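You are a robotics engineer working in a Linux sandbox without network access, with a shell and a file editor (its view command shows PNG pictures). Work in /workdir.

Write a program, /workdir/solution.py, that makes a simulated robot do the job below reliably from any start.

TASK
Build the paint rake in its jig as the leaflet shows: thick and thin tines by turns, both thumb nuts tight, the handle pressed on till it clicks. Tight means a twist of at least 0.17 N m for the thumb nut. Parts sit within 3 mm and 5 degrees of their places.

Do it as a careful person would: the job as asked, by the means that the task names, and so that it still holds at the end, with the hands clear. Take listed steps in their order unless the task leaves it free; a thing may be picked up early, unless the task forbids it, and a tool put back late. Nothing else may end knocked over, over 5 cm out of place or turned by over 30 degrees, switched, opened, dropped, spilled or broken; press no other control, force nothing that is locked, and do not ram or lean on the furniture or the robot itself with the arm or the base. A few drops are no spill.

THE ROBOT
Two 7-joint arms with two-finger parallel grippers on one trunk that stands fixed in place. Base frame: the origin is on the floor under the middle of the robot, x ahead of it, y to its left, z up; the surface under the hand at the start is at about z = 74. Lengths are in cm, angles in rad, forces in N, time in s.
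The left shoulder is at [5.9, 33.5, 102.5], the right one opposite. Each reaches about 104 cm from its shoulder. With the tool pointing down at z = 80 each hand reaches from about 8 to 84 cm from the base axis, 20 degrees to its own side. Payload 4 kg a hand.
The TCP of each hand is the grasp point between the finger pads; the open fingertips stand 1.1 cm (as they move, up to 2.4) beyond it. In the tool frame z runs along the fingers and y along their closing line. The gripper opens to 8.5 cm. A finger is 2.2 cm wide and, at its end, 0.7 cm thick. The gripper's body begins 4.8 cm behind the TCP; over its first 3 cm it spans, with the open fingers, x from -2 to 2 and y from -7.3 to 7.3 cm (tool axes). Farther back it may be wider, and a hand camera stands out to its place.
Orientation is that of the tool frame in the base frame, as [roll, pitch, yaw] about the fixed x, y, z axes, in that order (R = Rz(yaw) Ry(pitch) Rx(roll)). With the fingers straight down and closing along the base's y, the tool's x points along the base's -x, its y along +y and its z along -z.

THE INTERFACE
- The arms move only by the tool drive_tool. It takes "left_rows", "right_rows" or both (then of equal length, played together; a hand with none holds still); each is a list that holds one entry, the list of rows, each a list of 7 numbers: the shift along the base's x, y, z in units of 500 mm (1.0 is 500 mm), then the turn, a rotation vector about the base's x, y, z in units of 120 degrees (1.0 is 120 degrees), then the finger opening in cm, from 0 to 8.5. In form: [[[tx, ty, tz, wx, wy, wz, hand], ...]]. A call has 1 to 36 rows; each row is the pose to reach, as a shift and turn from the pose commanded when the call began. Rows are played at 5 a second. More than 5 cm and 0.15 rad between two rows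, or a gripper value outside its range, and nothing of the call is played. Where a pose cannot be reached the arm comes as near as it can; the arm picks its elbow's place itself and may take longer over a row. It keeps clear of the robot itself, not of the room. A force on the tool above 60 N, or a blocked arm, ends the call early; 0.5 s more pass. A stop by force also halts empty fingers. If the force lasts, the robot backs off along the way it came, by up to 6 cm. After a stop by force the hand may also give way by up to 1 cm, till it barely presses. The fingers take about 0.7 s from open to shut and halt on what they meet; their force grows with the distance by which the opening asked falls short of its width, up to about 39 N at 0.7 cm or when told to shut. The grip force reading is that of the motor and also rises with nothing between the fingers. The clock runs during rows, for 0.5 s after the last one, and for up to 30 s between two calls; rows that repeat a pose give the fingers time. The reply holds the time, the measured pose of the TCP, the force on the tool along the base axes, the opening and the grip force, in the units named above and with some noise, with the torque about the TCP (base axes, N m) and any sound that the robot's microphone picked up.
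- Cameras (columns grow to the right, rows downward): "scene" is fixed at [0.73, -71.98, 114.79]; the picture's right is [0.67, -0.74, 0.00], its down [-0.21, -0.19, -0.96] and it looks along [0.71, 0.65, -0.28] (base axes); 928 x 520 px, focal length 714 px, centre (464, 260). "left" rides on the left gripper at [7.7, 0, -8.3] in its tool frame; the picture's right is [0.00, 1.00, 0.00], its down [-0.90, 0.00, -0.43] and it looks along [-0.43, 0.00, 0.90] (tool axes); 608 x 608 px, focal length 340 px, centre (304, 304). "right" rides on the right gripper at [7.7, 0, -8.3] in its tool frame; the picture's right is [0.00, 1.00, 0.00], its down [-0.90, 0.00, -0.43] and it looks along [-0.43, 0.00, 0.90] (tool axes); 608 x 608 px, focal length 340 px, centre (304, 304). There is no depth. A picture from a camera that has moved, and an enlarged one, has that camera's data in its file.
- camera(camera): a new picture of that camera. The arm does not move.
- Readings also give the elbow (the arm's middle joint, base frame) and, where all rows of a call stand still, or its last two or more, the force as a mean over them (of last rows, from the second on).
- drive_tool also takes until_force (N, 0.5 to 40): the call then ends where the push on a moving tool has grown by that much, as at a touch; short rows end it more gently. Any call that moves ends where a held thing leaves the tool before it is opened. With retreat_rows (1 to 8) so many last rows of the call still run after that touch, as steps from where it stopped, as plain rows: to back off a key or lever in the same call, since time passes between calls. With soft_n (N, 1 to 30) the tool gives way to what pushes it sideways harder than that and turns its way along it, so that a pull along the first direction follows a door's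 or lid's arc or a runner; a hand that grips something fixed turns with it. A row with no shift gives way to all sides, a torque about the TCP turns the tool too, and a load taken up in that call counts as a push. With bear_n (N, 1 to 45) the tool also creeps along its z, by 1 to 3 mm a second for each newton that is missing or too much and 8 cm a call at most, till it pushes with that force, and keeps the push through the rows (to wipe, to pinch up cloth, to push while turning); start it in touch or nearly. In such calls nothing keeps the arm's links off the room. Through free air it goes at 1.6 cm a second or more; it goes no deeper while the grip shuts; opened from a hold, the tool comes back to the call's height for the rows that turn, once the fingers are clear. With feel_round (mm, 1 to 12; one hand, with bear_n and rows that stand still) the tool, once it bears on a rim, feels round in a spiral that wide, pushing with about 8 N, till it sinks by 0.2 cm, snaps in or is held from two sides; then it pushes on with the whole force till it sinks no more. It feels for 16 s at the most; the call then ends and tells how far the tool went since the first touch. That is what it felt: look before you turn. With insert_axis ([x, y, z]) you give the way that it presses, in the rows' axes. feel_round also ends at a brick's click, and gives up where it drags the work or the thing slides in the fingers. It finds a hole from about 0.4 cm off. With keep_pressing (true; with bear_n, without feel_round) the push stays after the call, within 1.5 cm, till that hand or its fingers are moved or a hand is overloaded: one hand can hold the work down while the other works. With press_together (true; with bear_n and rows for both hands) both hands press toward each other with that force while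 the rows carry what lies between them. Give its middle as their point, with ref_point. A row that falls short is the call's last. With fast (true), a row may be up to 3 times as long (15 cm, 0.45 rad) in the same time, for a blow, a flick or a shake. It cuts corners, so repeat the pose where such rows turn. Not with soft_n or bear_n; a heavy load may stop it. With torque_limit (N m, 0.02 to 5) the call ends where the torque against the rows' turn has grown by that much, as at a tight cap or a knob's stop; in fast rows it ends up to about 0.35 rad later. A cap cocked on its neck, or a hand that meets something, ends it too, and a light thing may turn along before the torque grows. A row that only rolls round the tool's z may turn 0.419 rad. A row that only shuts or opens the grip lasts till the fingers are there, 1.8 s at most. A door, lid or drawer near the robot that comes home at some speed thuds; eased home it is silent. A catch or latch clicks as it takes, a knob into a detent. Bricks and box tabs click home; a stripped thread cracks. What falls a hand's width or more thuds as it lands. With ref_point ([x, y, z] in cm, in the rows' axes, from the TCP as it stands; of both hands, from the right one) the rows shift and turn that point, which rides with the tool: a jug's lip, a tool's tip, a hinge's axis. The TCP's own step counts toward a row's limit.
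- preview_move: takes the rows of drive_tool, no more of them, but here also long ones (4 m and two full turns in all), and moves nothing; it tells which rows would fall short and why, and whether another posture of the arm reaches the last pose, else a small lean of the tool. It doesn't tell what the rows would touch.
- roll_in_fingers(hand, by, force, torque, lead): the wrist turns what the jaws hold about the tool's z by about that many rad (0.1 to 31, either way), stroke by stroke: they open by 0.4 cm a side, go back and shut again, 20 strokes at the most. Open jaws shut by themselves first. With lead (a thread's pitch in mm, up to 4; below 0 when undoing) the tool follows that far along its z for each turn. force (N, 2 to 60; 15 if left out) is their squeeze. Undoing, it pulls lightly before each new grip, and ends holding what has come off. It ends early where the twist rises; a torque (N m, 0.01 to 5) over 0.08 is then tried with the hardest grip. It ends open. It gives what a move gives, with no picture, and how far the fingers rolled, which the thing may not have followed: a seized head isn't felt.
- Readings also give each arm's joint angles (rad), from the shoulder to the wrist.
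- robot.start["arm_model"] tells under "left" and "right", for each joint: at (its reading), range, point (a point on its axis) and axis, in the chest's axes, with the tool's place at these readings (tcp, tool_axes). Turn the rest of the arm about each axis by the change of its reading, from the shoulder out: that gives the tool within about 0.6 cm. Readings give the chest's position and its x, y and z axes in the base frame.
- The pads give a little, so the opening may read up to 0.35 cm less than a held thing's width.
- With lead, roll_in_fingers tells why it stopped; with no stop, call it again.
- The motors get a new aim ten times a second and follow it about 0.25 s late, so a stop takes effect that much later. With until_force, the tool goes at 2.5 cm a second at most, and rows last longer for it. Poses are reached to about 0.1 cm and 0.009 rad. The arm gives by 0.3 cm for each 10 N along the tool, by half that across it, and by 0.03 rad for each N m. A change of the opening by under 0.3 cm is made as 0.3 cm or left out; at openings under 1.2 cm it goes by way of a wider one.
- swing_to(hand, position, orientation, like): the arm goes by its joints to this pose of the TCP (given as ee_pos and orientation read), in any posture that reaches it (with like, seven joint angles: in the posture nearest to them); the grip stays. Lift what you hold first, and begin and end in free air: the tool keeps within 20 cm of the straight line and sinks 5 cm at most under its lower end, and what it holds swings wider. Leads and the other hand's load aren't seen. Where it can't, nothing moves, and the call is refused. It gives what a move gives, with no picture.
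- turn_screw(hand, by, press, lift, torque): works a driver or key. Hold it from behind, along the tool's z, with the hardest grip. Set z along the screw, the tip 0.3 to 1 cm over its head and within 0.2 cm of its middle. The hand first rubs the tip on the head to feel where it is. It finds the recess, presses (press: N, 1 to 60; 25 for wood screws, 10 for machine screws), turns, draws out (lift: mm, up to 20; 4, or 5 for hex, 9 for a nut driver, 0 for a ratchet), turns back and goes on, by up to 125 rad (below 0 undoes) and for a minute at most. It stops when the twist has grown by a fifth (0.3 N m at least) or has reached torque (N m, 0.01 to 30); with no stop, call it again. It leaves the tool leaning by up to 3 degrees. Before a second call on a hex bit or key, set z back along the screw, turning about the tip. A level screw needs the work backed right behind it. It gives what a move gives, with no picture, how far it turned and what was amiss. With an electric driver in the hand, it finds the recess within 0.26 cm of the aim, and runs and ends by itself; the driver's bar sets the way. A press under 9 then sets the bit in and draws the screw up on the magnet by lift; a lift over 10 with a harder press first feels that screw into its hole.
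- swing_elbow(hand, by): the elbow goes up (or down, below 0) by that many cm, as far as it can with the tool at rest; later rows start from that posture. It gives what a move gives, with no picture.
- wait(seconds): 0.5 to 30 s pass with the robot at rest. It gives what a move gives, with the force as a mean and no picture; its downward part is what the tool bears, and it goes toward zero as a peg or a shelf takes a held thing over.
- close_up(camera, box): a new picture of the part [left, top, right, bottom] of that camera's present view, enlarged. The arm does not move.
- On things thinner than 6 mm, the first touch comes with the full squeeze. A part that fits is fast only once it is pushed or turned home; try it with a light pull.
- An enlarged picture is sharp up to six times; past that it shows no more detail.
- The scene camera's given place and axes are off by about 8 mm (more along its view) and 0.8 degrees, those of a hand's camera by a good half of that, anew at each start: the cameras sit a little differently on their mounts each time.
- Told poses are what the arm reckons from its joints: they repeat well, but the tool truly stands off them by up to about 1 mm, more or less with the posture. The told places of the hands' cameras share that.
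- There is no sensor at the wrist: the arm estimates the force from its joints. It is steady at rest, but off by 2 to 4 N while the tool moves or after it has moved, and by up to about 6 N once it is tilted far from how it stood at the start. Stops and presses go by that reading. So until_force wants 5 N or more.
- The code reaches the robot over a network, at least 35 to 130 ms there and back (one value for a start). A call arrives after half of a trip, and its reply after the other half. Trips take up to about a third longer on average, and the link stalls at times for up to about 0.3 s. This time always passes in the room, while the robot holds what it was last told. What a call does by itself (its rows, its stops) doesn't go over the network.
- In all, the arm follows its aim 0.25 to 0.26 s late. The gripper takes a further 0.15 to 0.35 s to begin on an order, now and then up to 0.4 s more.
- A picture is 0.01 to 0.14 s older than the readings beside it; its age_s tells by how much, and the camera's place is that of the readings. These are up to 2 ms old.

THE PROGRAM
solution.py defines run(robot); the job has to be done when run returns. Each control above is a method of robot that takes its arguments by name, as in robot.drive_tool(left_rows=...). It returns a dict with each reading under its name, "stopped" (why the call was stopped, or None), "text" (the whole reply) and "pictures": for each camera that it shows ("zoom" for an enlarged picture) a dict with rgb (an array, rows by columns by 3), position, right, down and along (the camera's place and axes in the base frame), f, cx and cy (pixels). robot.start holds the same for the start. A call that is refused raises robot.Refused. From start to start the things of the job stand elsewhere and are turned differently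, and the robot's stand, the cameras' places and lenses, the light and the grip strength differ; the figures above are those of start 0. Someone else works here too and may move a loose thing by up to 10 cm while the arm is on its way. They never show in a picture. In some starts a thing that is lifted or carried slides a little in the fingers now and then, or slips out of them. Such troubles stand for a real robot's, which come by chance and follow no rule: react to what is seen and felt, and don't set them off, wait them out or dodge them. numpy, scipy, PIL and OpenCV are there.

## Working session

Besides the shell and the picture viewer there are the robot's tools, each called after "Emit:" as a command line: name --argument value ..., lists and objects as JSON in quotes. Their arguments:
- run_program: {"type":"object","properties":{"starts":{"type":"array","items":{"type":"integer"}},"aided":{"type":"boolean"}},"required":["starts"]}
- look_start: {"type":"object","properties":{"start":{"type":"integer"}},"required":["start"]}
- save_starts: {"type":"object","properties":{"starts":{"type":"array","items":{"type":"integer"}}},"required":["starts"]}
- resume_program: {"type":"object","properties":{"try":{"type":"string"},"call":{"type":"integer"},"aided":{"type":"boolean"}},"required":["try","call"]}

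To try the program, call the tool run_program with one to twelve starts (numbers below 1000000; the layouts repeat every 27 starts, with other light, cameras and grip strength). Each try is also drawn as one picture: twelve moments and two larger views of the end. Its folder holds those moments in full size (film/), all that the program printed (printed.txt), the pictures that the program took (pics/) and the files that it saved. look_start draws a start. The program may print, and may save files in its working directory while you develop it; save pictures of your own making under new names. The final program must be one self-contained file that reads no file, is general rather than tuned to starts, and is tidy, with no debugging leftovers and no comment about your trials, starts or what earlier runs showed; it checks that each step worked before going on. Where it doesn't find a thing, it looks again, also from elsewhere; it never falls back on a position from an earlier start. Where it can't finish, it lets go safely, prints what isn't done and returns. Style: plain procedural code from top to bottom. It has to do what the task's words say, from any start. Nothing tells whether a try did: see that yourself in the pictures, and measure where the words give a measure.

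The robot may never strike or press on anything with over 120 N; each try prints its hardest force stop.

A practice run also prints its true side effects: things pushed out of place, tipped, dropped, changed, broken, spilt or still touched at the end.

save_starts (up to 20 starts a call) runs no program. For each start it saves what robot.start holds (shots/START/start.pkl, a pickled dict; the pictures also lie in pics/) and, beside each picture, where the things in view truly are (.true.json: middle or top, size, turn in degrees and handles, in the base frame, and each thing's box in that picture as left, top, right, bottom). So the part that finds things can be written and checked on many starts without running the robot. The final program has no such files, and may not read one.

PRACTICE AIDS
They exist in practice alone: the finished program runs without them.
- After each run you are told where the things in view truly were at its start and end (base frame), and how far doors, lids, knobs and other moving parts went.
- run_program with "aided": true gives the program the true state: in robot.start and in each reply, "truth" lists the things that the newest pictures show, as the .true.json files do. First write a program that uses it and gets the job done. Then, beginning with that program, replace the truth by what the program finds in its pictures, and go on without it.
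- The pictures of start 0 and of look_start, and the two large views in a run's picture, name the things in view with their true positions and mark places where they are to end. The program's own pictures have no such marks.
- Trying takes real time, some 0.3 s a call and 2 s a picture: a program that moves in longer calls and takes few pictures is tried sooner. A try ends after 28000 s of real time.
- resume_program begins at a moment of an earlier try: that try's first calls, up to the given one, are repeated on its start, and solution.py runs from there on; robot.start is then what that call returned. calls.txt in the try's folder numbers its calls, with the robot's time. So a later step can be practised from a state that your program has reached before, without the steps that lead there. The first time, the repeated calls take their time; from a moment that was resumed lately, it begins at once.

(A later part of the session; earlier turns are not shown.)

```bash
cd /workdir; cat src/24_search.py src/35_survey.py
```

```text
# ---------------------------------------------------------------- finding things by colour and outline

# The bounds of each kind's colour against the table's: log red/green, log green/blue, log brightness.
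COLOURS = {
    "jig": ((-9, -0.9, -9), (-0.27, -0.15, 0.3)),
    "board": ((-0.09, -0.02, 0.13), (0.05, 0.3, 9)),
    "rack": ((-0.09, -0.02, 0.13), (0.07, 0.4, 9)),
    "leaflet": ((-0.3, -0.35, 0.1), (-0.1, -0.1, 9)),
    "spine": ((0.045, 0.05, -0.9), (0.35, 0.6, 9)),
    "clamp": ((-0.07, -9, -9), (9, -0.5, 9)),
    "handle": ((0.1, -0.03, -1.2), (0.6, 0.7, 0.05)),
    "nut": ((-0.32, -0.37, -9), (0.08, 0.25, -0.3)),
    "thick": ((-0.15, 0.28, -1.3), (0.3, 9, 9)),
    "thin": ((-0.3, -0.35, -0.7), (-0.06, -0.02, 9)),
}
# How each kind may show from above, the usual way first: length, width, and heights over the table.
ANY_HEIGHT = (0.5, 1.5, 2.7, 4.1, 5.6, 6.8, 8.0, 9.4, 10.8)
FOOTPRINTS = {
    "jig": [(27, 8, [1.0])],
    "board": [(26, 20, [0.9])],
    "rack": [(22, 17, [0.9])],
    "leaflet": [(42, 3, [1.0])],
    "spine": [(23.6, 2.4, [1.6]), (23.6, 2.4, ANY_HEIGHT[1:7])],
    "clamp": [(23.6, 2.4, [1.4]), (23.6, 2.4, ANY_HEIGHT[1:])],
    "handle": [(7.8, 2.6, [2.0]), (7.8, 2.6, ANY_HEIGHT[1:]), (2.4, 2.4, [7.5, 8.5, 17.0])],
    "nut": [(2.4, 2.4, [1.5]), (2.4, 2.4, ANY_HEIGHT[1:])],
    "thick": [(1.2, 1.2, [6.1, 8.2]), (4.6, 0.6, ANY_HEIGHT[:7])],
    "thin": [(1.2, 1.2, [6.1, 8.2]), (4.6, 0.4, ANY_HEIGHT[:7])],
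}
STANDS = ("board", "rack", "jig")
BARS = ("spine", "clamp")
MIDDLE = {"spine": 0.7, "clamp": 0.5, "nut": 0.6, "handle": 3.9, "thick": -1.5, "thin": -1.5}
CELL = 0.25
GOOD_FIT, SURE_FIT = 0.5, 0.68


def tint(colour):
    red, green, blue = np.moveaxis(np.log(colour + 4), -1, 0)
    return np.stack([red - green, green - blue, (red + green + blue) / 3], axis=-1)


def tint_picture(view):
    """The view's colours against the table's, with nan where the gripper is in the way."""
    if "tint" not in view:
        colours = tint(blurred(view, 1.0)) - table_tint[view["hand"]]
        pixels = np.dstack(np.meshgrid(*[np.arange(1.5, PICTURE, 4)] * 2))
        colours[~in_sight(view, view["at"] + 30 * rays(view, pixels)).repeat(4, axis=0).repeat(4, axis=1)] = np.nan
        bare = colours[np.hypot(colours[..., 0], colours[..., 1]) < 0.04]
        view["tint"] = (colours - [0, 0, np.median(bare[:, 2]) if len(bare) > 5000 else 0]).astype(np.float32)
    return view["tint"]


def top_view(views, grid, others):
    """The colours that most of the views see at the points of a level grid, looking past the other things."""
    height, layers = grid[0, 0, 2], []
    for view in views:
        colours = tint_picture(view).copy()
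        for other in others + view["moving"][1:]:
            for low, high, _ in SHAPES[other["kind"]]["solids"]:
                box = place_of(other, low + CORNERS * (high - low))
                if box[:, 2].max() > height + 0.6 and depth_of(view, box).min() > 3:
                    box[:, 2] = np.maximum(box[:, 2], height)
                    cv2.fillConvexPoly(colours, cv2.convexHull(project(view, box).astype(np.int32)), (np.nan,) * 3)
        layers.append(cv2.remap(colours, project(view, grid).astype(np.float32), None, cv2.INTER_NEAREST,
                                borderValue=(np.nan,) * 3))
    layers = np.sort(layers, axis=0)
    count = np.isfinite(layers).sum(axis=0, keepdims=True)
    return np.nan_to_num(np.take_along_axis(layers, count // 2, 0) + np.take_along_axis(layers, (count - 1) // 2, 0))[0] / 2


def likeness(colours, kind):
    low, high = np.float32(COLOURS[kind])
    return np.clip(0.5 + np.minimum(colours - low, high - colours) / np.float32([0.05, 0.08, 0.2]), 0, 1).prod(axis=-1)


def ridges(colours, yaw):
    """From 0 to 1, how far each point of a top view differs in the same way from both sides of a line."""
    u, v = np.round(heading(yaw + np.pi / 2)[:2] / CELL).astype(int)
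    both = (colours - np.roll(colours, (v, u), (0, 1))) * (colours - np.roll(colours, (-v, -u), (0, 1)))
    return np.sqrt(np.clip(both @ np.float32([1, 1, 0.1]) / 0.12 ** 2, 0, 1))


def colour_share(thing, views, others):
    """How much of the thing, as the views show it, has its kind's colour."""
    low, high, _ = SHAPES[thing["kind"]]["solids"][-1 if thing["kind"] in BORE else 0]
    points = place_of(thing, low + np.random.default_rng(0).uniform(0.2, 0.8, (40, 3)) * (high - low))
    shares = []
    for view in views:
        seen = in_sight(view, points, 0.4)
        for other in others:
            seen &= ~hidden_by(other, view["at"], points)
        u, v = project(view, points[seen]).round().astype(int).T
        shares += list(likeness(tint_picture(view)[v, u], thing["kind"]))
    return np.nansum(shares) / (len(shares) + 5)


def spots_at(kind, colours, grid, length, width):
    """Where a top view has a patch of the kind's colour and of that size, as (score, place, bearing)."""
    like = likeness(colours, kind)
    border = 1.0 if length < 5 else 1.5
    offsets = level_grid(np.zeros(3), int((np.hypot(length, width) / 2 + 2 * border) / CELL), CELL)
    yaws = np.arange(0, np.pi, min(1.2 / length, 0.16)) if length > width else [0.0]
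    scores = []
    for yaw in yaws:
        u, v = abs(offsets @ heading(yaw)), abs(offsets @ heading(yaw + np.pi / 2))
        outside = np.maximum(u - length / 2, v - width / 2) if length > width else np.hypot(u, v) - width / 2
        inner, ring = outside < 0, (outside > 0.3) & (outside < 0.3 + border)
        scores.append(cv2.filter2D(like * ridges(colours, yaw) if width < 1 else like, -1,
                                   inner / inner.sum() - ring / ring.sum(), borderType=cv2.BORDER_CONSTANT))
    score, yaw = np.max(scores, axis=0), np.take(yaws, np.argmax(scores, axis=0))
    peaks = (score == ndimage.maximum_filter(score, int(min(width, 6) / CELL) + 4)) & (score > 0.2)
    return list(zip(score[peaks], grid[peaks], yaw[peaks]))


def spots(kind, views, middle, radius, others, footprint):
    """Places and bearings where the kind may be, the likeliest first. A high one needs something to rest on."""
    length, width, heights = footprint
    found, kept = [], []
    for height in heights:
        grid = level_grid(at_height(middle, table["z"] + height), int(radius / CELL), CELL)
        found += spots_at(kind, top_view(views, grid, others), grid, length, width)
    for _, point, yaw in sorted(found, key=lambda spot: -spot[0])[:80]:
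        rests = point[2] < table["z"] + 3 or any(
            distance_to(other, point[None]) < (9 if kind == "handle" else length / 2 + 1.5) for other in others)
        if rests and all(np.linalg.norm((point - other) * [1, 1, 0.6]) > max(1.0, length / 12) for other, _ in kept):
            kept.append((point, yaw))
    return kept


def resting_poses(kind, point, yaw, footprint):
    """The ways in which a part with that footprint may rest at the point."""
    length, width, heights = footprint
    level = turn(UP * yaw)
    if kind in STANDS:
        return [part(kind, at_height(point, table["z"]), level)]
    if kind in BARS:
        turns = [level @ turn([0, pitch, 0]) @ turn([roll, 0, 0]) for pitch in ((0, 0.3, -0.3) if len(heights) > 1 else [0])
                 for roll in (0, 1.57, -1.57, 1.9, -1.9, 2.4, -2.4, np.pi)]
    elif kind == "nut":
        turns = [level] + [turn(heading(a) * tilt) for tilt, step in ((0.7, 1.05), (1.57, 0.8)) for a in np.arange(0, 3.1 / tilt * 1.4, step)]
    elif length > width:
        turns = [frame(UP, end * heading(yaw) + rise * UP) for rise in ((0.13, 0.45, -0.2) if kind in BORE else (0, 0.4, -0.4))
                 for end in (1, -1)]
    else:
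        return [part(kind, point - UP * (1.0 if kind in BORE else 7.6), level)]
    return [part(kind, point - min(width / 8, 0.3) * UP - MIDDLE[kind] * r[:, 2], r) for r in turns]


def middle_of(thing):
    return place_of(thing, UP * MIDDLE.get(thing["kind"], 0))


def best_fit(kind, views, point, yaw, footprint, others):
    """The part as it fits the views best near a spot."""
    slack = ON_TABLE if kind in STANDS else (3, 3, 0.3, 0.02, 0.02, 0.5) if footprint[0] < 2 else FREE
    views = [view for view in views if in_sight(view, point + level_grid(np.zeros(3), 1, footprint[0] / 3)).any()]
    views = sorted(views, key=lambda view: np.linalg.norm(view["at"] - point))[:10]
    fits = []
    for guess in resting_poses(kind, point, yaw, footprint):
        fits.append(fit(guess, views, 2.4 if kind in STANDS else 0.6 if footprint[0] < 5 else 1.2, slack, others=others))
        if len(fits) % {"nut": 1, "spine": 8, "clamp": 8}.get(kind, 2) == 0 and max(one["score"] for one in fits) > SURE_FIT + 0.06:
            break
    best = fit(max(fits, key=lambda one: one["score"]), views, 0.5, slack, others=others)
    if DEBUG: print('   ',kind,point,round(yaw,2),np.array([f['score'] for f in fits]),round(best['score'],2),round(colour_share(best,views,others),2),middle_of(best)) #D
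    return best if colour_share(best, views, others) > 0.35 else dict(best, score=0.0)


def search(kind, views, middle, radius, others, count=1):
    """The best fitting things of a kind within the radius, at most count of them."""
    found = []
    for footprint in FOOTPRINTS[kind]:
        for point, yaw in spots(kind, views, middle, radius, others, footprint)[:count + 4]:
            sure = [thing for thing in found if thing["score"] > SURE_FIT]
            if len(sure) < count and all(distance_to(thing, point[None]) > 0.3 for thing in sure):
                near = [other for other in others + sure if np.linalg.norm(other["p"] - point) < 30]
                found.append(best_fit(kind, views, point, yaw, footprint, near))
        if sum(thing["score"] > SURE_FIT for thing in found) >= count:
            break
    kept = []
    for thing in sorted(found, key=lambda thing: -thing["score"]):
        if thing["score"] > GOOD_FIT and all(distance_to(other, middle_of(thing)[None]) > 0.3
                                             for other in kept + others if other["kind"] in MIDDLE and (other["kind"] == kind or kind not in BORE)):
            kept.append(thing)
    return kept[:count]


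def find_leaflet(views):
    """The leaflet, which leans back from the long white line of its foot."""
    for point, yaw in spots("leaflet", views, np.array([75, 0, 0]), 45, [], FOOTPRINTS["leaflet"][0]):
        if abs(np.cos(yaw)) < 0.6:
            level = turn(UP * (yaw - np.pi))
            return [part("leaflet", at_height(point - 1.5 * level[:, 1], table["z"]), level @ turn([-0.3, 0, 0]))]
    return []
DEBUG=0 #D


# ---------------------------------------------------------------- looking round

NEEDED = {"clamp": 1, "spine": 1, "handle": 1, "nut": 2, "thick": 4, "thin": 3}
EASY_JOINTS = [-0.3, 0.3, -0.1, 1.7, 0.0, 1.2, 1.8]


def unwind(hand, p, r):
    """Where the shoulder has wound itself up, swing to a pose in the easy posture."""
    if np.abs(now[hand + "_joint angles"])[[0, 2]].max() > 1.4:
        try:
            call("swing_to", hand=hand, position=p.tolist(), like=EASY_JOINTS,
                 orientation=Rotation.from_matrix(r).as_euler("xyz").tolist())
        except Mishap as mishap:
            print("The %s arm keeps its posture: %s" % (hand, mishap))


def park(hand):
    """Take a hand up and out of the way."""
    p, parked, r = tool(hand)[0], np.array([42, 40 * SIDE[hand], 102]), pointing(-SIDE[hand] * np.pi / 2)
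    if np.linalg.norm(p - parked) < 1:
        return
    if p[2] < 96:
        go(hand, p + 4 * UP)
        back = 8 if stretch(hand, *tool(hand)) > ARM_REACH - 8 else 0
        go(hand, at_height(p - back * unit(flat(p - shoulder[hand])), 99))
    unwind(hand, parked, r)
    if not go(hand, parked, r, None if hand in held else 8.5):
        raise Mishap("the %s hand was stopped on its way" % hand)
    unwind(hand, parked, r)


def view_from(hand, target, distance, yaw, z=-UP):
    """A picture of the target from about that distance, as a list that is empty where there is no room."""
    for farther in (0, 5, 10):
        p, r = viewpoint(hand, target, distance + farther, yaw, z, 0.15)
        if reachable(hand, p, r) and room_at(hand, p, r, enough=4) >= 4:
            travel(hand, p, r, margin=3.5)
            return [picture(hand)]
    return []


def tour(hand, shift):
    """Pictures of this hand's half of the table from many sides; y and bearings are those of the right hand."""
    stops = [(62, -30, 36, 140, 0, 0), (52, -14, 30, 90, 0, 0), (58, -4, 38, 60, 60, 20), (68, -26, 38, 0, 0, 22),
             (56, -22, 28, -60, 0, 0), (58, -16, 32, -110, 30, 20), (60, -34, 34, -30, -70, 24),
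             (48, -12, 30, 20, 170, 14), (64, -22, 34, 110, -30, 24)]
    mirror = -SIDE[hand]
    views = []
    for x, y, distance, yaw, toward, lean in stops:
        yaw, toward, lean = np.radians([yaw * mirror, toward * mirror, lean])
        views += view_from(hand, np.array([x - shift, y * mirror, table["z"]]), distance, yaw, leaning(toward, lean))
    park(hand)
    return views


def set_up_cameras():
    """Find how the cameras sit, the table's colour and its height; gives the pictures taken for that."""
    for hand in HANDS:
        park(hand)
    views, marks = [], []
    for hand in ("right", "left"):
        own_views = tour(hand, 0)
        tie_to_tool(hand, own_views)
        for shift in (4, 8, None):
            points = calibrate(hand, own_views, np.array([57, 18 * SIDE[hand], table["z"] + 0.3]))
            if points is not None:
                break
            if shift is None:
                raise Trouble("the %s camera finds too few landmarks" % hand)
            own_views += tour(hand, shift)
        grid = level_grid(np.array([55, 15 * SIDE[hand], table["z"]]), 35, 0.8)
        table_tint[hand] = np.median(np.vstack([tint(sample(view, project(view, grid)))[in_sight(view, grid)]
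                                                for view in own_views]), axis=0)
        views += own_views
        marks += list(points[:, 2])
    table["z"] = np.median([z for z in marks if abs(z - table["z"]) < 0.5])
    return views


def move_jig_to(found):
    """Note a new pose of the jig; what is mounted in it goes along."""
    jig = all_of("jig")[0]
    r = frame(found["r"][:, 0] * np.sign(found["r"][:, 0] @ jig["r"][:, 0]), found["r"][:, 2])
    for thing in mounted.values():
        thing.update(p=found["p"] + r @ own(jig, thing["p"]), r=r @ jig["r"].T @ thing["r"])
    jig.update(p=found["p"], r=r)


def take_stock(views):
    """Find the jig, the stands and all loose parts in the views."""
    middle = np.array([62, -3, 0])
    things[:] = [thing for thing in things if thing["kind"] not in NEEDED or not is_loose(thing)]
    if not all_of("leaflet"):
        things.extend(find_leaflet(views))
    for kind in STANDS:
        for found in search(kind, views, middle, 55, others_than(*all_of(kind))):
            if not all_of(kind):
                things.append(found)
            elif kind == "jig":
                move_jig_to(found)
            else:
                all_of(kind)[0].update(found)
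    for kind, count in NEEDED.items():
        if len(all_of(kind)) < count:
            things.extend(search(kind, views, middle, 55, others_than(), count - len(all_of(kind))))
    for t in things: log('  stock',t['kind'],t['p'],t['r'][:,2],'yaw%.0f'%np.degrees(bearing(t['r'][:,0])),'s%.2f'%t['score']) #D
    dump_views(views) #D


def look_round(shift):
    for hand in HANDS:
        park(hand)
    take_stock(tour("right", shift) + tour("left", shift))
```

```bash
cd /workdir; cat src/30_clear.py src/40_pick.py
```

```text
# ---------------------------------------------------------------- moving clear of things

CAMERA_AND_WRIST = np.array([((3.8, -2.5, -13.0), (11.0, 2.5, -7.3)), ((-5.5, -5.5, -31.0), (5.5, 5.5, -15.0))])


def all_of(kind):
    return [thing for thing in things if thing["kind"] == kind]


def others_than(*some):
    """The things on the table, without the given ones and without what the hands hold."""
    some += tuple(thing for thing, _, _ in held.values())
    return [thing for thing in things if not any(thing is one for one in some)]


def is_loose(thing):
    return any(thing is other for other in others_than(*mounted.values()))


def hand_body(p, r, gap):
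    """A gripper with its camera and wrist, as a thing of its own."""
    gap = round(gap, 1)
    if gap not in SHAPES:
        SHAPES[gap] = joined(*[block(*box) for box in np.vstack([gripper_boxes(gap), CAMERA_AND_WRIST])])
    return part(gap, p, r)


def skin(thing):
    """Some points on a thing's surface, with all its corners."""
    shape = SHAPES[thing["kind"]]
    if "skin" not in shape:
        corners = [low + CORNERS * (high - low) for low, high, is_round in shape["solids"] if not is_round]
        shape["skin"] = np.vstack([shape["edges"][::len(shape["edges"]) // 250 + 1, :3]] + corners)
    return place_of(thing, shape["skin"])


def distance_to(thing, points):
    """The least distance from the points to the thing, below zero where one is inside."""
    points, least = own(thing, points), np.inf
    for low, high, is_round in SHAPES[thing["kind"]]["solids"]:
        out = abs(points - (low + high) / 2)
        if is_round:
            out[:, :2] = np.column_stack([np.hypot(out[:, 0], out[:, 1]), np.zeros(len(out))])
        out -= (high - low) / 2
        least = min(least, (np.linalg.norm(np.maximum(out, 0), axis=1) + np.minimum(out.max(axis=1), 0)).min())
    return least


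def clearance(body, obstacles, enough=1.0, floor=True):
    """How far a body keeps from the obstacles and, with floor, from the table, up to enough."""
    points = skin(body)
    least = min(enough, points[:, 2].min() - table["z"]) if floor else enough
    for thing in obstacles:
        theirs = skin(thing)
        if least > 0 and (points.min(axis=0) < theirs.max(axis=0) + enough).all() and (
                theirs.min(axis=0) < points.max(axis=0) + enough).all():
            least = min(least, distance_to(thing, points), distance_to(body, theirs))
    return least


def bodies_at(hand, p, r, gap=None):
    """The gripper and what it holds, as they would be at a pose."""
    bodies = [hand_body(p, r, opening(hand) if gap is None else gap)]
    if hand in held:
        thing, grip_p, grip_r = held[hand]
        bodies.append(part(thing["kind"], p + r @ grip_p, r @ grip_r))
    return bodies


def room_at(hand, p, r, gap=None, enough=1.0):
    obstacles = others_than() + bodies_at(OTHER[hand], *tool(OTHER[hand]))
    return min(clearance(body, obstacles, enough) for body in bodies_at(hand, p, r, gap))


def raise_elbow(hand):
    """Keep the elbow up, where it is clear of the walls."""
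    p, r = tool(hand)
    along = unit(p - WRIST_LENGTH * r[:, 2] - shoulder[hand])
    out = np.array(now[hand + "_elbow"]) - shoulder[hand]
    out -= along * (out @ along)
    sunk = np.linalg.norm(out) * np.hypot(*along[:2]) - out[2]
    if sunk > 5:
        call("swing_elbow", hand=hand, by=float(sunk - 1))


def travel(hand, p, r, gap=None, margin=1.5):
    """Go to a pose by the lowest way that keeps clear of everything."""
    p0, r0 = tool(hand)
    wanted = min(room_at(hand, p0, r0, gap, margin), room_at(hand, p, r, gap, margin)) - 0.05
    ways = [[(p, r)]]
    for rise in (0, 2, 5, 9, 14):
        height = max(p0[2], p[2]) + rise
        for back in (0, 8, 16):
            ways.append([(at_height(q, height) - back * unit(flat(q - shoulder[hand])) * (q[0] > 55), s)
                         for q, s in ((p0, r0), (p, r))] + [(p, r)])
    for way in ways:
        poses = [pose for a, b in zip([(p0, r0)] + way, way) for pose in path_between(hand, *a, *b, 1.5)]
        if all(stretch(hand, *pose) < ARM_REACH + 1 and room_at(hand, *pose, gap, margin) >= wanted for pose in poses):
            break
    else:
        raise Mishap("no free way for the %s hand" % hand)
    for q, s in way:
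        if np.linalg.norm(q - tool(hand)[0]) > 8:
            raise_elbow(hand)
        if not go(hand, q, s, gap):
            raise Mishap("the %s hand was stopped on its way" % hand)


# ---------------------------------------------------------------- picking up and putting down

# Where a kind is gripped for mounting (points of its own frame, the best first), its width there,
# and how far the fingertips should reach past that point.
GRIPS = {
    "spine": ([(u, 0, 0.7) for u in (0, 2, -2, 4, -4, 6, -6)], 2.6, 0.5),
    "clamp": ([(u, 0, 0.5) for u in (0, 2, -2, 4, -4, 6, -6)], 2.6, 0.32),
    "nut": ([(0, 0, 0.6)], 2.45, 0.35),
    "thick": ([(0, 0, 0.5)], 1.2, 0.3),
    "thin": ([(0, 0, 0.5)], 1.2, 0.3),
    "handle": ([(0, 0, 5.8)], 2.7, 1.0),
}
# The same for a part that lies on its side.
SIDE_GRIPS = {
    "spine": ([(u, 0, 0.7) for u in (4, -4, 6, -6, 2, -2)], 1.4, 0.8),
    "clamp": ([(u, 0, 0.5) for u in (4, -4, 6, -6, 2, -2)], 1.0, 0.8),
    "nut": ([(0, 0, 0.6)], 2.45, 0.5),
    "thick": ([(0, 0, -1.6)], 0.72, 0.3),
    "thin": ([(0, 0, -1.6)], 0.41, 0.3),
    "handle": ([(0, 0, 1.1)], 2.8, 1.0),
}
HELD_FIRM = (0.08, 0.1, 0.05, 0.02, 0.03, 0.02)
HELD_LOOSE = (0.7, 0.2, 0.7, 0.1, 0.3, 0.1)


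def slant_of(thing, r):
    """The angle by which a tool with these axes is off from straight above the thing's top."""
    return np.arccos(np.clip(-r[:, 2] @ thing["r"][:, 2], -1, 1))


def ready_to_mount(thing, r):
    return slant_of(thing, r) < (0.07 if thing["kind"] == "nut" else 0.35)


def ways_in(hand, thing):
    """Directions from which the fingers may come at a thing."""
    if OTHER[hand] in held:
        return [-thing["r"][:, 2]]
    faces = np.vstack([thing["r"].T, -thing["r"].T])[[1, 2, 4, 5] if thing["kind"] in BARS else [2, 5]]
    outward = bearing(thing["p"] - shoulder[hand])
    leans = [leaning(outward + side, lean) for lean in (0.15, 0.3, 0.45) for side in (0, 0.7, -0.7, 1.6, -1.6)]
    return [way for way in faces if way[2] < -0.7] + [-UP] + leans


def grip_choices(hand, thing):
    """Ways to grip a thing where it is, as (cost, place, axes, width), the cheapest first."""
    kind = thing["kind"]
    axis = thing["r"][:, 0 if kind in BARS else 2]
    choices = []
    for z in ways_in(hand, thing):
        end_on = abs(z @ axis) > 0.99
        for x in [thing["r"] @ heading(k * np.pi / 8) for k in range(16)] if end_on else (axis, -axis):
            r = frame(x, z)
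            across = abs(r[:, 1] @ thing["r"])
            from_side = across[2] > across[1] if kind in BARS else slant_of(thing, r) > 0.9
            points, width, past = (SIDE_GRIPS if from_side else GRIPS)[kind]
            askew = np.arccos(min(across.max(), 1)) if kind in BARS else 0
            span = width + 2.4 * np.sin(askew)
            cost = 3 * np.arccos(-z[2]) + 6 * askew + 3 * (not ready_to_mount(thing, r)) + 0.3 * x[1] * SIDE[hand]
            for rank, point in enumerate(points):
                for short in (0, 0.2, 0.4):
                    p = place_of(thing, point) + z * (past - short - fingertips(span))
                    if short <= past + 0.05 and reachable(hand, p, r) and reachable(hand, p - 6 * z, r):
                        choices.append((cost + 0.2 * rank + 4 * short + 0.15 * twist(hand, p, r) ** 2, p, r, span))
    return sorted(choices, key=lambda choice: choice[0])


def best_grip(hand, thing, obstacles):
    """The cheapest grip with room for the fingers, as (cost, place, axes, width, opening), or None."""
    best = None
    for cost, p, r, width in grip_choices(hand, thing)[:400]:
        if best and cost > best[0]:
            break
        if clearance(hand_body(p, r, width), obstacles) < 0.1:
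            continue
        for spare in (1.6, 0.9, 0.5):
            room = clearance(hand_body(p - 0.4 * r[:, 2], r, width + spare), obstacles, 0.5)
            worth = cost + 6 * (0.5 - room) + 0.5 / spare
            if room > 0.1 and (not best or worth < best[0]):
                best = worth, p, r, width, width + spare
    return best


def look_again(thing, views, reach=1.0, slack=FREE):
    """Refit a thing that should be where it was; tells whether it is."""
    found = fit(thing, views, reach, slack, others=others_than(thing))
    note('look',thing,found) #D
    if found["score"] > GOOD_FIT:
        thing.update(found)
    return found["score"] > GOOD_FIT


def take_hold(hand, thing):
    p, r = tool(hand)
    held[hand] = thing, (thing["p"] - p) @ r, r.T @ thing["r"]


def check_hold(hand):
    """Measure how the held thing sits in the fingers; gives the picture.

    One picture tells distance poorly, so the last measure counts strongly unless the thing has slid."""
    thing = held[hand][0]
    view = enlarged(hand, skin(thing), 0.8)
    bare = dict(view, moving=view["moving"][:1])
    firm = fit(thing, [bare], 0.3, HELD_FIRM, tool(hand)[1])
    slid = fit(thing, [bare], 1.2, HELD_LOOSE, tool(hand)[1])
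    note('hold',thing,firm,tool(hand)[1],[bare]) #D
    moved = np.linalg.norm(firm["p"] - thing["p"]) > 0.15 or slid["score"] > firm["score"] + 0.04
    if moved: note('hold',thing,slid,tool(hand)[1],[bare]) #D
    found = slid if moved and slid["score"] > firm["score"] - 0.04 else firm
    if found["score"] < GOOD_FIT:
        raise Mishap("the %s is not seen in the fingers" % thing["kind"])
    thing.update(found)
    take_hold(hand, thing)
    return dict(view, moving=bare["moving"] + [dict(thing)])


def come_in(hand, p, r, beside):
    """Move the open fingers the last stretch to a pose, feeling for anything in their way."""
    for _ in range(3):
        if not drive(hand, p - tool(hand)[0], step=0.4, until_force=10)["stopped"]:
            return settle(hand, p, r, [(0, 0, 2)], 0.06, 2)
        if np.linalg.norm(p - tool(hand)[0]) < 0.35:
            return
        drive(hand, -0.5 * r[:, 2])
    drive(hand, -3 * r[:, 2])
    raise Mishap("the fingers met something beside the %s" % beside)


def grasp(hand, thing):
    """Come up to a thing, which the other hand may be holding, and shut the fingers on it."""
    def plan():
        return best_grip(hand, thing, others_than(thing) + [hand_body(*tool(OTHER[hand]), opening(OTHER[hand]))])

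    views = []
    for back in (7.0, 3.0):
        grip = plan()
        if grip is None:
            raise Mishap("no room to grip the %s" % thing["kind"])
        _, p, r, width, gap = grip
        travel(hand, p - back * r[:, 2], r, gap)
        views.append(enlarged(hand, skin(thing), 1.5))
        if not look_again(thing, views, 0.8, (0.5, 0.5, 0.15, 0.05, 0.05, 0.1)):
            raise Mishap("the %s is not where it was" % thing["kind"])
        if OTHER[hand] in held:
            take_hold(OTHER[hand], thing)
    _, p, r, width, gap = plan() or grip
    travel(hand, p - 3 * r[:, 2], r, gap)
    settle(hand, p - 2 * r[:, 2], r, [(0, 0, 2)], 0.06, 3)
    come_in(hand, p, r, thing["kind"])
    if abs(set_fingers(hand, 0) - width) > min(0.7, width / 2):
        set_fingers(hand, gap)
        drive(hand, -3 * r[:, 2])
        raise Mishap("the fingers missed the %s" % thing["kind"])
    take_hold(hand, thing)


def pick(hand, thing):
    grasp(hand, thing)
    drive(hand, 5.0 * UP if thing["kind"] in BORE else 3.0 * UP)
    check_hold(hand)


def let_go(hand, spare=1.2, back=3.0):
    held.pop(hand, None)
    set_fingers(hand, min(opening(hand) + spare, 8.5))
    drive(hand, -back * tool(hand)[1][:, 2])


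def put_down(hand):
    """Set the held thing on a free spot that both hands reach, as upright as the gripper allows."""
    thing, grip_p, grip_r = held[hand]
    turns = []
    for yaw in np.arange(0, 2 * np.pi, np.pi / 6):
        for share in (1, 0.85, 0.7, 0.55, 0.4, 0):
            r = turn(share * swing(pointing(yaw) @ grip_r[:, 2], UP)) @ pointing(yaw)
            gripper, load = bodies_at(hand, -r @ grip_p, r, opening(hand) + 1)
            height = max(0.2 - skin(gripper)[:, 2].min(), -skin(load)[:, 2].min())
            fall = height + skin(load)[:, 2].min()
            turns.append((np.arccos(min(load["r"][2, 2], 1)) + 2 * fall + 0.03 * wrap(yaw) ** 2, height, r))
    spots_near = sorted(((x, y) for x in range(36, 49, 4) for y in range(-24, 25, 4)),
                        key=lambda spot: np.hypot(spot[0] - 44, spot[1] - 16 * SIDE[hand]))
    for _, height, r in sorted(turns, key=lambda choice: choice[0])[:16]:
        for spot in spots_near:
            p = at_height(spot, table["z"] + height) - r @ grip_p
            if reachable(hand, p, r) and all(clearance(body, others_than(), 3, floor=False) >= 3
                                             for body in bodies_at(hand, p, r)):
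                travel(hand, p + 2 * UP, r)
                check_hold(hand)
                drive(hand, -2 * UP, step=0.4, until_force=6)
                let_go(hand, 1.0, 4.0)
                thing["r"] = turn(swing(thing["r"][:, 2], UP)) @ thing["r"]
                thing["p"] = at_height(thing["p"], table["z"])
                return
    raise Mishap("no free spot for the %s" % thing["kind"])


def meeting_poses(giver):
    """Poses that hold the thing out with its top toward the other hand, the handiest first."""
    _, grip_p, grip_r = held[giver]
    apart = unit(UP + grip_r[:, 2])
    poses = []
    for height in (85, 90, 96, 103):
        for aside in (0, 0.35, -0.35, 0.7, -0.7):
            for roll in np.arange(0, 2 * np.pi, np.pi / 8):
                toward = heading(aside - SIDE[giver] * np.pi / 2)
                r = frame(UP, toward) @ turn(UP * roll) @ frame([1, 1, 0], apart).T
                p = np.array([42, 0, height]) - r @ grip_p
                downward = r @ (UP - grip_r[:, 2]) @ [0.2, 0, -1]
                if reachable(giver, p, r) and r[2, 2] < 0.1:
                    poses.append((0.05 * height + abs(aside) - 3 * downward + 0.15 * twist(giver, p, r) ** 2, p, r))
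    return [pose[1:] for pose in sorted(poses, key=lambda pose: pose[0])]


def hand_over(giver):
    """Pass the held thing to the other hand, which takes it by its top."""
    taker = OTHER[giver]
    park(taker)
    for p, r in meeting_poses(giver)[:120]:
        gripper, load = bodies_at(giver, p, r)
        if room_at(giver, p, r, enough=3) >= 3:
            grip = best_grip(taker, load, others_than() + [gripper])
            if grip and clearance(hand_body(*grip[1:3], grip[4]), others_than(), 3) >= 3:
                break
    else:
        raise Mishap("no way to hand the %s over" % held[giver][0]["kind"])
    travel(giver, p, r)
    check_hold(giver)
    grasp(taker, held[giver][0])
    let_go(giver, 1.5, 7.0)
    park(giver)
    check_hold(taker)
```

```bash
cd /workdir; cat src/50_seat.py src/55_fasten.py src/60_jig.py src/70_job.py
```

```text
# ---------------------------------------------------------------- setting a part into its place

# For each kind: what it goes onto, at which height of that, and how far over its seat it first meets it.
SEATS = {"spine": ("jig", POCKET_FLOOR, 0.8), "thick": ("spine", 1.4, 4.0), "thin": ("spine", 1.4, 4.0),
         "clamp": ("spine", 2.4, 2.1), "nut": ("spine", 3.4, 1.1), "handle": ("clamp", 1.0, 1.4)}
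LEADS = {"spine": [(-11, 0, 0), (11, 0, 0)], "clamp": [(x, 0, 0) for x in STUDS], "nut": [(0, 0, 0)],
         "thick": [(0, 0, -4)], "thin": [(0, 0, -4)], "handle": [(0, 0, 0)]}
HOVER = 0.5


def seat_of(kind, along):
    """A part of that kind as it would sit in its place."""
    base = all_of(SEATS[kind][0])[0]
    return part(kind, place_of(base, (along, 0, SEATS[kind][1])), base["r"])


def tool_for(hand, seat, like):
    """The pose, with axes like the given ones, that has the held thing in the seat."""
    _, grip_p, grip_r = held[hand]
    x = like @ grip_r[:, 0]
    if seat["kind"] in BARS:
        x = seat["r"][:, 0] * np.sign(x @ seat["r"][:, 0])
    r = frame(x, seat["r"][:, 2]) @ grip_r.T
    return seat["p"] - r @ grip_p, r


def seating_axes(hand, seat):
    """The tool's axes that suit the seat best."""
    across = bearing(seat["r"][:, 0])
    choices = []
    for yaw in across + np.arange(0, 2 * np.pi, np.pi / 4 if seat["kind"] in ("nut", "handle") else np.pi):
        p, r = tool_for(hand, seat, pointing(yaw))
        high = p + UP * (SEATS[seat["kind"]][2] + 2)
        room = clearance(hand_body(high, r, opening(hand) + 1), others_than())
        if reachable(hand, high, r) and room > 0.5:
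            choices.append((abs(twist(hand, p, r)) + 0.01 * r[0, 0], len(choices), r))
    return min(choices)[2] if choices else None


def line_up(hand, along):
    """Hold the part just over its place; gives the tool's pose with the part seated."""
    kind = held[hand][0]["kind"]
    base, lift = all_of(SEATS[kind][0])[0], SEATS[kind][2] + HOVER
    seat = seat_of(kind, along)
    r = seating_axes(hand, seat)
    if r is None:
        raise Mishap("the place of the %s is out of reach" % kind)
    p, r = tool_for(hand, seat, r)
    shown = place_of(seat, LEADS[kind]) + UP * SEATS[kind][2]
    offsets = [(-4, 3, -8), (1, -3, -2)] if kind in BARS else [(-7, 0, -3), (0, 5, -2), (0, -5, -2)]
    views = []
    for q in [p + UP * lift + r @ offset for offset in offsets]:
        if len(views) < 2 - (kind in BORE) and reachable(hand, q, r) and room_at(hand, q, r) > 0.8:
            travel(hand, q, r)
            views.append(enlarged(hand, shown, 3))
            see_base(base, views)
    for _ in range(3):
        p, r = tool_for(hand, seat_of(kind, along), r)
        travel(hand, p + UP * lift, r)
        settle(hand, p + UP * lift, r, held[hand][1] + LEADS[kind] @ held[hand][2].T, 0.1, 2)
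        before = own(seat_of(kind, along), place_of(held[hand][0], LEADS[kind]))
        view = check_hold(hand)
        if kind in BORE:
            see_base(base, views + [view])
        if abs(own(seat_of(kind, along), place_of(held[hand][0], LEADS[kind])) - before).max() < 0.2:
            break
    p, r = tool_for(hand, seat_of(kind, along), r)
    miss = settle(hand, p + UP * lift, r, held[hand][1] + LEADS[kind] @ held[hand][2].T, 0.03)
    log('settled',round(miss,3)) #D
    return p, r


def see_base(base, views):
    if not look_again(base, views, 0.6, (0.4, 0.4, 0.1, 0.01, 0.01, 0.03)):
        raise Mishap("the %s is not where it was" % base["kind"])


def short_of(hand, p):
    return tool(hand)[0][2] - p[2]


def lower_in(hand, along, aim, enough):
    """Lower the held part toward aim cm over its seat, again and again till it gets lower than enough."""
    kind = held[hand][0]["kind"]
    for attempt in range(4):
        p, r = line_up(hand, along)
        drive(hand, -UP * (short_of(hand, p) - aim), step=0.2, until_force=8)
        log('short',round(short_of(hand,p),2),(tool(hand)[0]-p)@r,force(hand)) #D
        if short_of(hand, p) < enough:
            return
        drive(hand, UP * (SEATS[kind][2] + HOVER + 0.3 - short_of(hand, p)))
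    raise Mishap("the %s does not go into its place" % kind)


def sits_right(hand, thing, along, within=0.15):
    """Look whether a part sits in its place."""
    seat = seat_of(thing["kind"], along)
    thing.update(p=seat["p"], r=seat["r"])
    p, r = tool(hand)
    views = [enlarged(hand, skin(thing), 1.0)]
    for offset in ((-6, 0, -1), (0, 5, -1), (0, -5, -1)):
        if len(views) < 2 and reachable(hand, p + r @ offset, r) and room_at(hand, p + r @ offset, r) > 0.8:
            travel(hand, p + r @ offset, r)
            views.append(enlarged(hand, skin(thing), 1.0))
    if not look_again(thing, views, 0.8, (0.3, 0.3, 0.5, 0.03, 0.03, 0.03)):
        return False
    return abs(thing["p"] - seat["p"]).max() < within + 0.1 and thing["r"][:, 2] @ seat["r"][:, 2] > np.cos(0.06)


# ---------------------------------------------------------------- the thumb nuts and the handle

PITCH = 0.1
FREE_TURNS = 4.5            # a nut has not met the clamp bar yet after these
SNUG, TIGHT = 0.26, 0.38    # N m, well over the twist asked for, as the wrist reads it roughly
NUT_GAP = 3.8


def see_nut(hand, nut, views=()):
    views = [*views, enlarged(hand, skin(nut), 1.5)]
    if not look_again(nut, views, 0.6, (0.15, 0.15, 0.4, 0.01, 0.01, 0.01)):
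        raise Mishap("a nut is not seen on its stud")


def nut_grip(nut):
    return nut["p"] + UP * (0.35 + fingertips(2.45))


def come_to_nut(hand, nut):
    """Bring the open fingers round a nut that is on its stud."""
    r = pointing(bearing(nut["p"] - shoulder[hand]))
    travel(hand, nut_grip(nut) + r @ (-5, 0, -6), r, NUT_GAP + 0.5)
    views = [enlarged(hand, skin(nut), 1.5)]
    travel(hand, nut_grip(nut) + 3 * UP, r)
    see_nut(hand, nut, views)
    settle(hand, nut_grip(nut) + 2 * UP, r, [(0, 0, 2)], 0.06, 3)
    come_in(hand, nut_grip(nut), r, "nut")


def roll_nut(hand, nut, turns, torque=SNUG):
    """Screw the nut between the fingers down by so many turns; tells whether the twist rose to the torque first."""
    goal = nut["turns"] + turns
    for _ in range(6):
        reply = call("roll_in_fingers", hand=hand, by=2 * np.pi * min(goal - nut["turns"], 2), force=15,
                     torque=torque, lead=10 * PITCH)
        asked[hand] = opening(hand)
        rolled = abs(reply["fingers rolled"]) / (2 * np.pi)
        nut.update(p=nut["p"] - UP * PITCH * rolled, turns=nut["turns"] + rolled)
        see_nut(hand, nut)
        settle(hand, nut_grip(nut), frame(tool(hand)[1][:, 0], -UP), [(0, 0, 2)], 0.05, 4)
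        if "torque asked for" in (reply["stopped"] or ""):
            return True
        if goal - nut["turns"] < 0.05:
            break
    return False


def put_nut_on(along):
    """Set a nut on its stud and screw it most of the way down."""
    if ("nut", along) in mounted:
        hand = "right"
        come_to_nut(hand, mounted["nut", along])
    else:
        hand = fetch("nut", along)
        lower_in(hand, along, 0.5, 0.95)
        mounted["nut", along] = held.pop(hand)[0]
    nut = mounted["nut", along]
    if nut.setdefault("turns", 0) < FREE_TURNS - 0.05:
        roll_nut(hand, nut, FREE_TURNS - nut["turns"])
    drive(hand, 4 * UP)


def tighten_nuts():
    """Screw the nuts down by turns, so that neither tips the clamp bar, till both are tight."""
    park("left")
    snug, tight = set(), set()
    for along in STUDS * 10:
        nut = mounted["nut", along]
        come_to_nut("right", nut)
        if roll_nut("right", nut, 0.75):
            snug.add(along)
            if len(snug) == 2:
                roll_nut("right", nut, 0.18, TIGHT)
                tight.add(along)
        log('tighten',along,snug,tight,round(nut['turns'],2),'height',round(nut['p'][2]-seat_of('nut',along)['p'][2],2)) #D
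        drive("right", 4 * UP)
        if along in tight and not sits_right("right", nut, along):
            raise Mishap("a nut is not down on the clamp bar")
        if len(tight) == 2:
            return
    raise Mishap("the nuts do not come tight")


def press_on(hand):
    """Press the held handle onto its pin till it clicks."""
    lower_in(hand, 0, 0.1, 0.6)
    for push in (24, 32, 40):
        if "heard" in drive(hand, -1.5 * UP, step=0.1, until_force=push)["text"]:
            return let_go(hand, 1.5, 5.0)
    raise Mishap("the handle does not click")


# ---------------------------------------------------------------- sliding the jig

def within_reach(jig, margin=0.0):
    """Whether the left hand reaches all holes and the pin, and the right one has room to turn both nuts."""
    work = [("left", u, 16) for u in HOLES["thick"]] + [("left", 0, 20)] + [("right", u, 16) for u in STUDS]
    if any(stretch(hand, place_of(jig, (u, 0, z)), pointing(0)) > ARM_REACH - margin for hand, u, z in work):
        return False
    return all(clearance(hand_body(place_of(jig, (u, 0, 12)), pointing(yaw), NUT_GAP), all_of("leaflet"), 5) > 2 + margin
               for u in STUDS for yaw in np.arange(-1.5, 1.6, 0.5))


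def slid_by(thing, shift):
    return dict(thing, p=thing["p"] + shift)


def push_pose(jig, before, shift):
    """A hand, pose and opening with which both fingertips push the jig, already slid by before, by shift."""
    way, length = unit(shift), np.linalg.norm(shift)
    rake = list(mounted.values())
    rest = others_than(jig, *rake)
    jig, rake = slid_by(jig, before), [slid_by(thing, before) for thing in rake]
    steps = [way * s for s in np.linspace(0, length, int(length / 2) + 2)]
    least = min(1.0, clearance(jig, rest, floor=False) - 0.05)
    if any(clearance(slid_by(jig, step), rest, floor=False) < least for step in steps):
        return None
    if abs(way @ jig["r"][:, 1]) > 0.5:
        faces = [(-3.96, 0.3 if way[0] < 0 else 0.45, 8.5)]
    else:
        faces = [(-12.72, 3.8, 2.6)] + ([] if rake else [(9.27, 3.8, 2.6)]) + [(-13.48, 0.45, 5.5)]
    hands = sorted(HANDS, key=lambda hand: np.linalg.norm(jig["p"] - shoulder[hand]))
    for lean in (0.18, 0.3, 0, -0.2, -0.35):
        for (distance, height, gap), hand, facing in product(faces, hands, (1, -1)):
            r = frame(facing * way, leaning(bearing(way), lean))
            tips = jig["p"] + way * (distance - 1.1 - 0.6) + UP * (height + 1.1 * abs(np.sin(lean)))
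            p = tips - fingertips(gap) * r[:, 2]
            gripper = hand_body(p, r, gap)
            if (all(reachable(hand, q, r) for q in (p + 6 * UP, p + shift + 6 * UP))
                    and clearance(gripper, [jig], floor=False) > 0.25 and clearance(gripper, rake, floor=False) >= 1
                    and all(clearance(slid_by(gripper, step), rest, floor=False) > 0.7 for step in steps)):
                return hand, p, r, gap
    return None


def next_push(jig, will_do):
    """The first of at most two pushes, along the jig and across it, that bring it to a place that will do."""
    ticks = np.arange(-22.0, 23.0)
    for u, v in sorted(product(ticks, ticks), key=lambda uv: np.abs(uv).sum() + 3 * np.count_nonzero(uv)):
        legs = [leg for leg in (u * flat(jig["r"][:, 0]), v * flat(jig["r"][:, 1])) if leg.any()]
        if legs and will_do(slid_by(jig, sum(legs))):
            for first, *second in (legs, legs[::-1]):
                pose = push_pose(jig, np.zeros(3), first)
                if pose and all(push_pose(jig, first, leg) for leg in second):
                    return first, pose
    raise Mishap("no free way to slide the jig")


def see_jig(hand):
    jig = all_of("jig")[0]
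    outward = bearing(jig["p"] - shoulder[hand])
    views = [view for yaw in (-0.8, 0.8) for view in view_from(hand, jig["p"] + 3 * UP, 26, outward + yaw)]
    found = fit(jig, views, 2.0, ON_TABLE, others=others_than(jig))
    found = fit(found, views, 0.5, ON_TABLE, others=others_than(jig))
    note('jig',jig,found) #D
    if found["score"] < GOOD_FIT:
        raise Mishap("the jig is not where it was")
    move_jig_to(found)


def push_along(hand, p, shift):
    """Push slowly from p on by shift, keeping the fingertips at their height; gives how far they went."""
    way, length = unit(shift), np.linalg.norm(shift)
    stops = 0
    for _ in range(int(length) + 4):
        off = tool(hand)[0] - p
        if length - off @ way < 0.25 or stops == 3:
            break
        level = np.clip(0.03 * force(hand)[2] - off[2], -0.3, 0.3)
        stops += bool(drive(hand, way * min(length - off @ way + 0.1, 2) + level * UP, step=0.2, until_force=40)["stopped"])
    return (tool(hand)[0] - p) @ way


def slide_jig(done, will_do):
    """Push the jig over the table till it is at a place that counts as done; will_do is the stricter aim."""
    jig = all_of("jig")[0]
    for _ in range(6):
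        if done(jig):
            return
        hand = next_push(jig, will_do)[1][0]
        park(OTHER[hand])
        see_jig(hand)
        shift, (hand, p, r, gap) = next_push(jig, will_do)
        log('push',hand,shift,p,r[:,2],gap) #D
        park(OTHER[hand])
        travel(hand, p + 5 * UP, r, gap)
        settle(hand, p + 4 * UP, r, within=0.1, tries=2)
        come_in(hand, p, r, "jig")
        move_jig_to(slid_by(jig, unit(shift) * max(push_along(hand, p, shift + 0.6 * unit(shift)) - 0.6, 0)))
        drive(hand, -1.8 * unit(shift))
        drive(hand, 6 * UP)
        see_jig(hand)
    if not done(jig):
        raise Mishap("the jig does not slide to where it should")


def bring_jig_near():
    slide_jig(within_reach, lambda jig: within_reach(jig, 1.0))


def put_jig_back():
    home = all_of("jig")[0]["home"]
    slide_jig(lambda jig: np.linalg.norm(jig["p"] - home) < 2.5, lambda jig: np.linalg.norm(jig["p"] - home) < 1.2)


# ---------------------------------------------------------------- the job

NAMES = {"spine": "the spine", "thick": "a thick tine", "thin": "a thin tine", "clamp": "the clamp bar",
         "nut": "a thumb nut", "handle": "the handle"}
ATTEMPTS = 8


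def easiest(kind):
    """The loose part of that kind and the hand that grips it best."""
    usual = "left" if kind in BORE else "right"
    choices = []
    for thing, hand in product(filter(is_loose, all_of(kind)), HANDS):
        grip = best_grip(hand, thing, others_than(thing))
        if grip:
            choices.append((grip[0] + 3 * (hand != usual), hand, thing))
    if not choices:
        raise Mishap("%s is not found where a hand can grip it" % NAMES[kind])
    return min(choices, key=lambda choice: choice[0])[1:]


def fetch(kind, along):
    """Get a part into a hand so that it can be mounted; gives that hand."""
    for _ in range(6):
        if not held:
            hand, thing = easiest(kind)
            park(OTHER[hand])
            pick(hand, thing)
        (hand, (thing, _, _)), = held.items()
        r = tool(hand)[1]
        if ready_to_mount(thing, r) and seating_axes(hand, seat_of(kind, along)) is not None:
            return hand
        if kind != "nut" and slant_of(thing, r) > 0.9:
            hand_over(hand)
        else:
            put_down(hand)
    raise Mishap("%s cannot be gripped the right way" % NAMES[kind])


def mount_part(kind, along):
    if not within_reach(all_of("jig")[0]):
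        for hand in list(held):
            put_down(hand)
        bring_jig_near()
    if kind == "nut":
        return put_nut_on(along)
    hand = fetch(kind, along)
    thing = held[hand][0]
    if kind == "handle":
        press_on(hand)
    else:
        lower_in(hand, along, -0.1, 0.25)
        let_go(hand, 1.0, 4.0)
    if not sits_right(hand, thing, along):
        raise Mishap("%s does not sit right" % NAMES[kind])
    mounted[kind, along] = thing


def keep_trying(step, *arguments):
    """Do a step; after a mishap, look at everything anew and begin it again."""
    for attempt in range(ATTEMPTS):
        try:
            if attempt:
                look_round(3 * (attempt % 3))
            return step(*arguments)
        except Mishap as mishap:
            reason = str(mishap)
            log('MISHAP t%.0f'%now['t'],reason); print('t%.0f'%now['t'],arguments,reason); give_up_early() #D
    raise Trouble(reason)


def note_jig_place():
    if not all_of("jig"):
        raise Mishap("the jig is not found")
    all_of("jig")[0]["home"] = all_of("jig")[0]["p"].copy()


def leave_safely():
    """Set down what the hands hold and take them away from the work."""
    for hand in HANDS:
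        try:
            if hand in held:
                put_down(hand)
            park(hand)
        except Mishap as mishap:
            print("While clearing the %s hand: %s" % (hand, mishap))


def run(the_robot):
    global robot
    robot = the_robot
    take_readings(robot.start)
    for hand in HANDS:
        asked[hand] = 8.5
        shoulder[hand] = np.array([5.9, 33.5 * SIDE[hand], 102.5])
    steps = [("find the jig", note_jig_place), ("lay the spine in the jig", mount_part, "spine", 0)]
    steps += [("put in a %s tine" % kind, mount_part, kind, along) for kind in HOLES for along in HOLES[kind]]
    steps += [("lay the clamp bar on", mount_part, "clamp", 0)]
    steps += [("screw a thumb nut on", mount_part, "nut", along) for along in STUDS]
    steps += [("tighten the thumb nuts", tighten_nuts), ("press the handle on", mount_part, "handle", 0),
              ("slide the jig back to its place", put_jig_back)]
    try:
        take_stock(set_up_cameras())
        while steps:
            log('=====',steps[0][0],steps[0][2:]) #D
            keep_trying(*steps[0][1:])
            steps.pop(0)
        print("The rake is built.")
    except (Trouble, Mishap) as trouble:
        print("Stopped: %s. Not done: %s." % (trouble, "; ".join(step[0] for step in steps)))
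    leave_safely()
```

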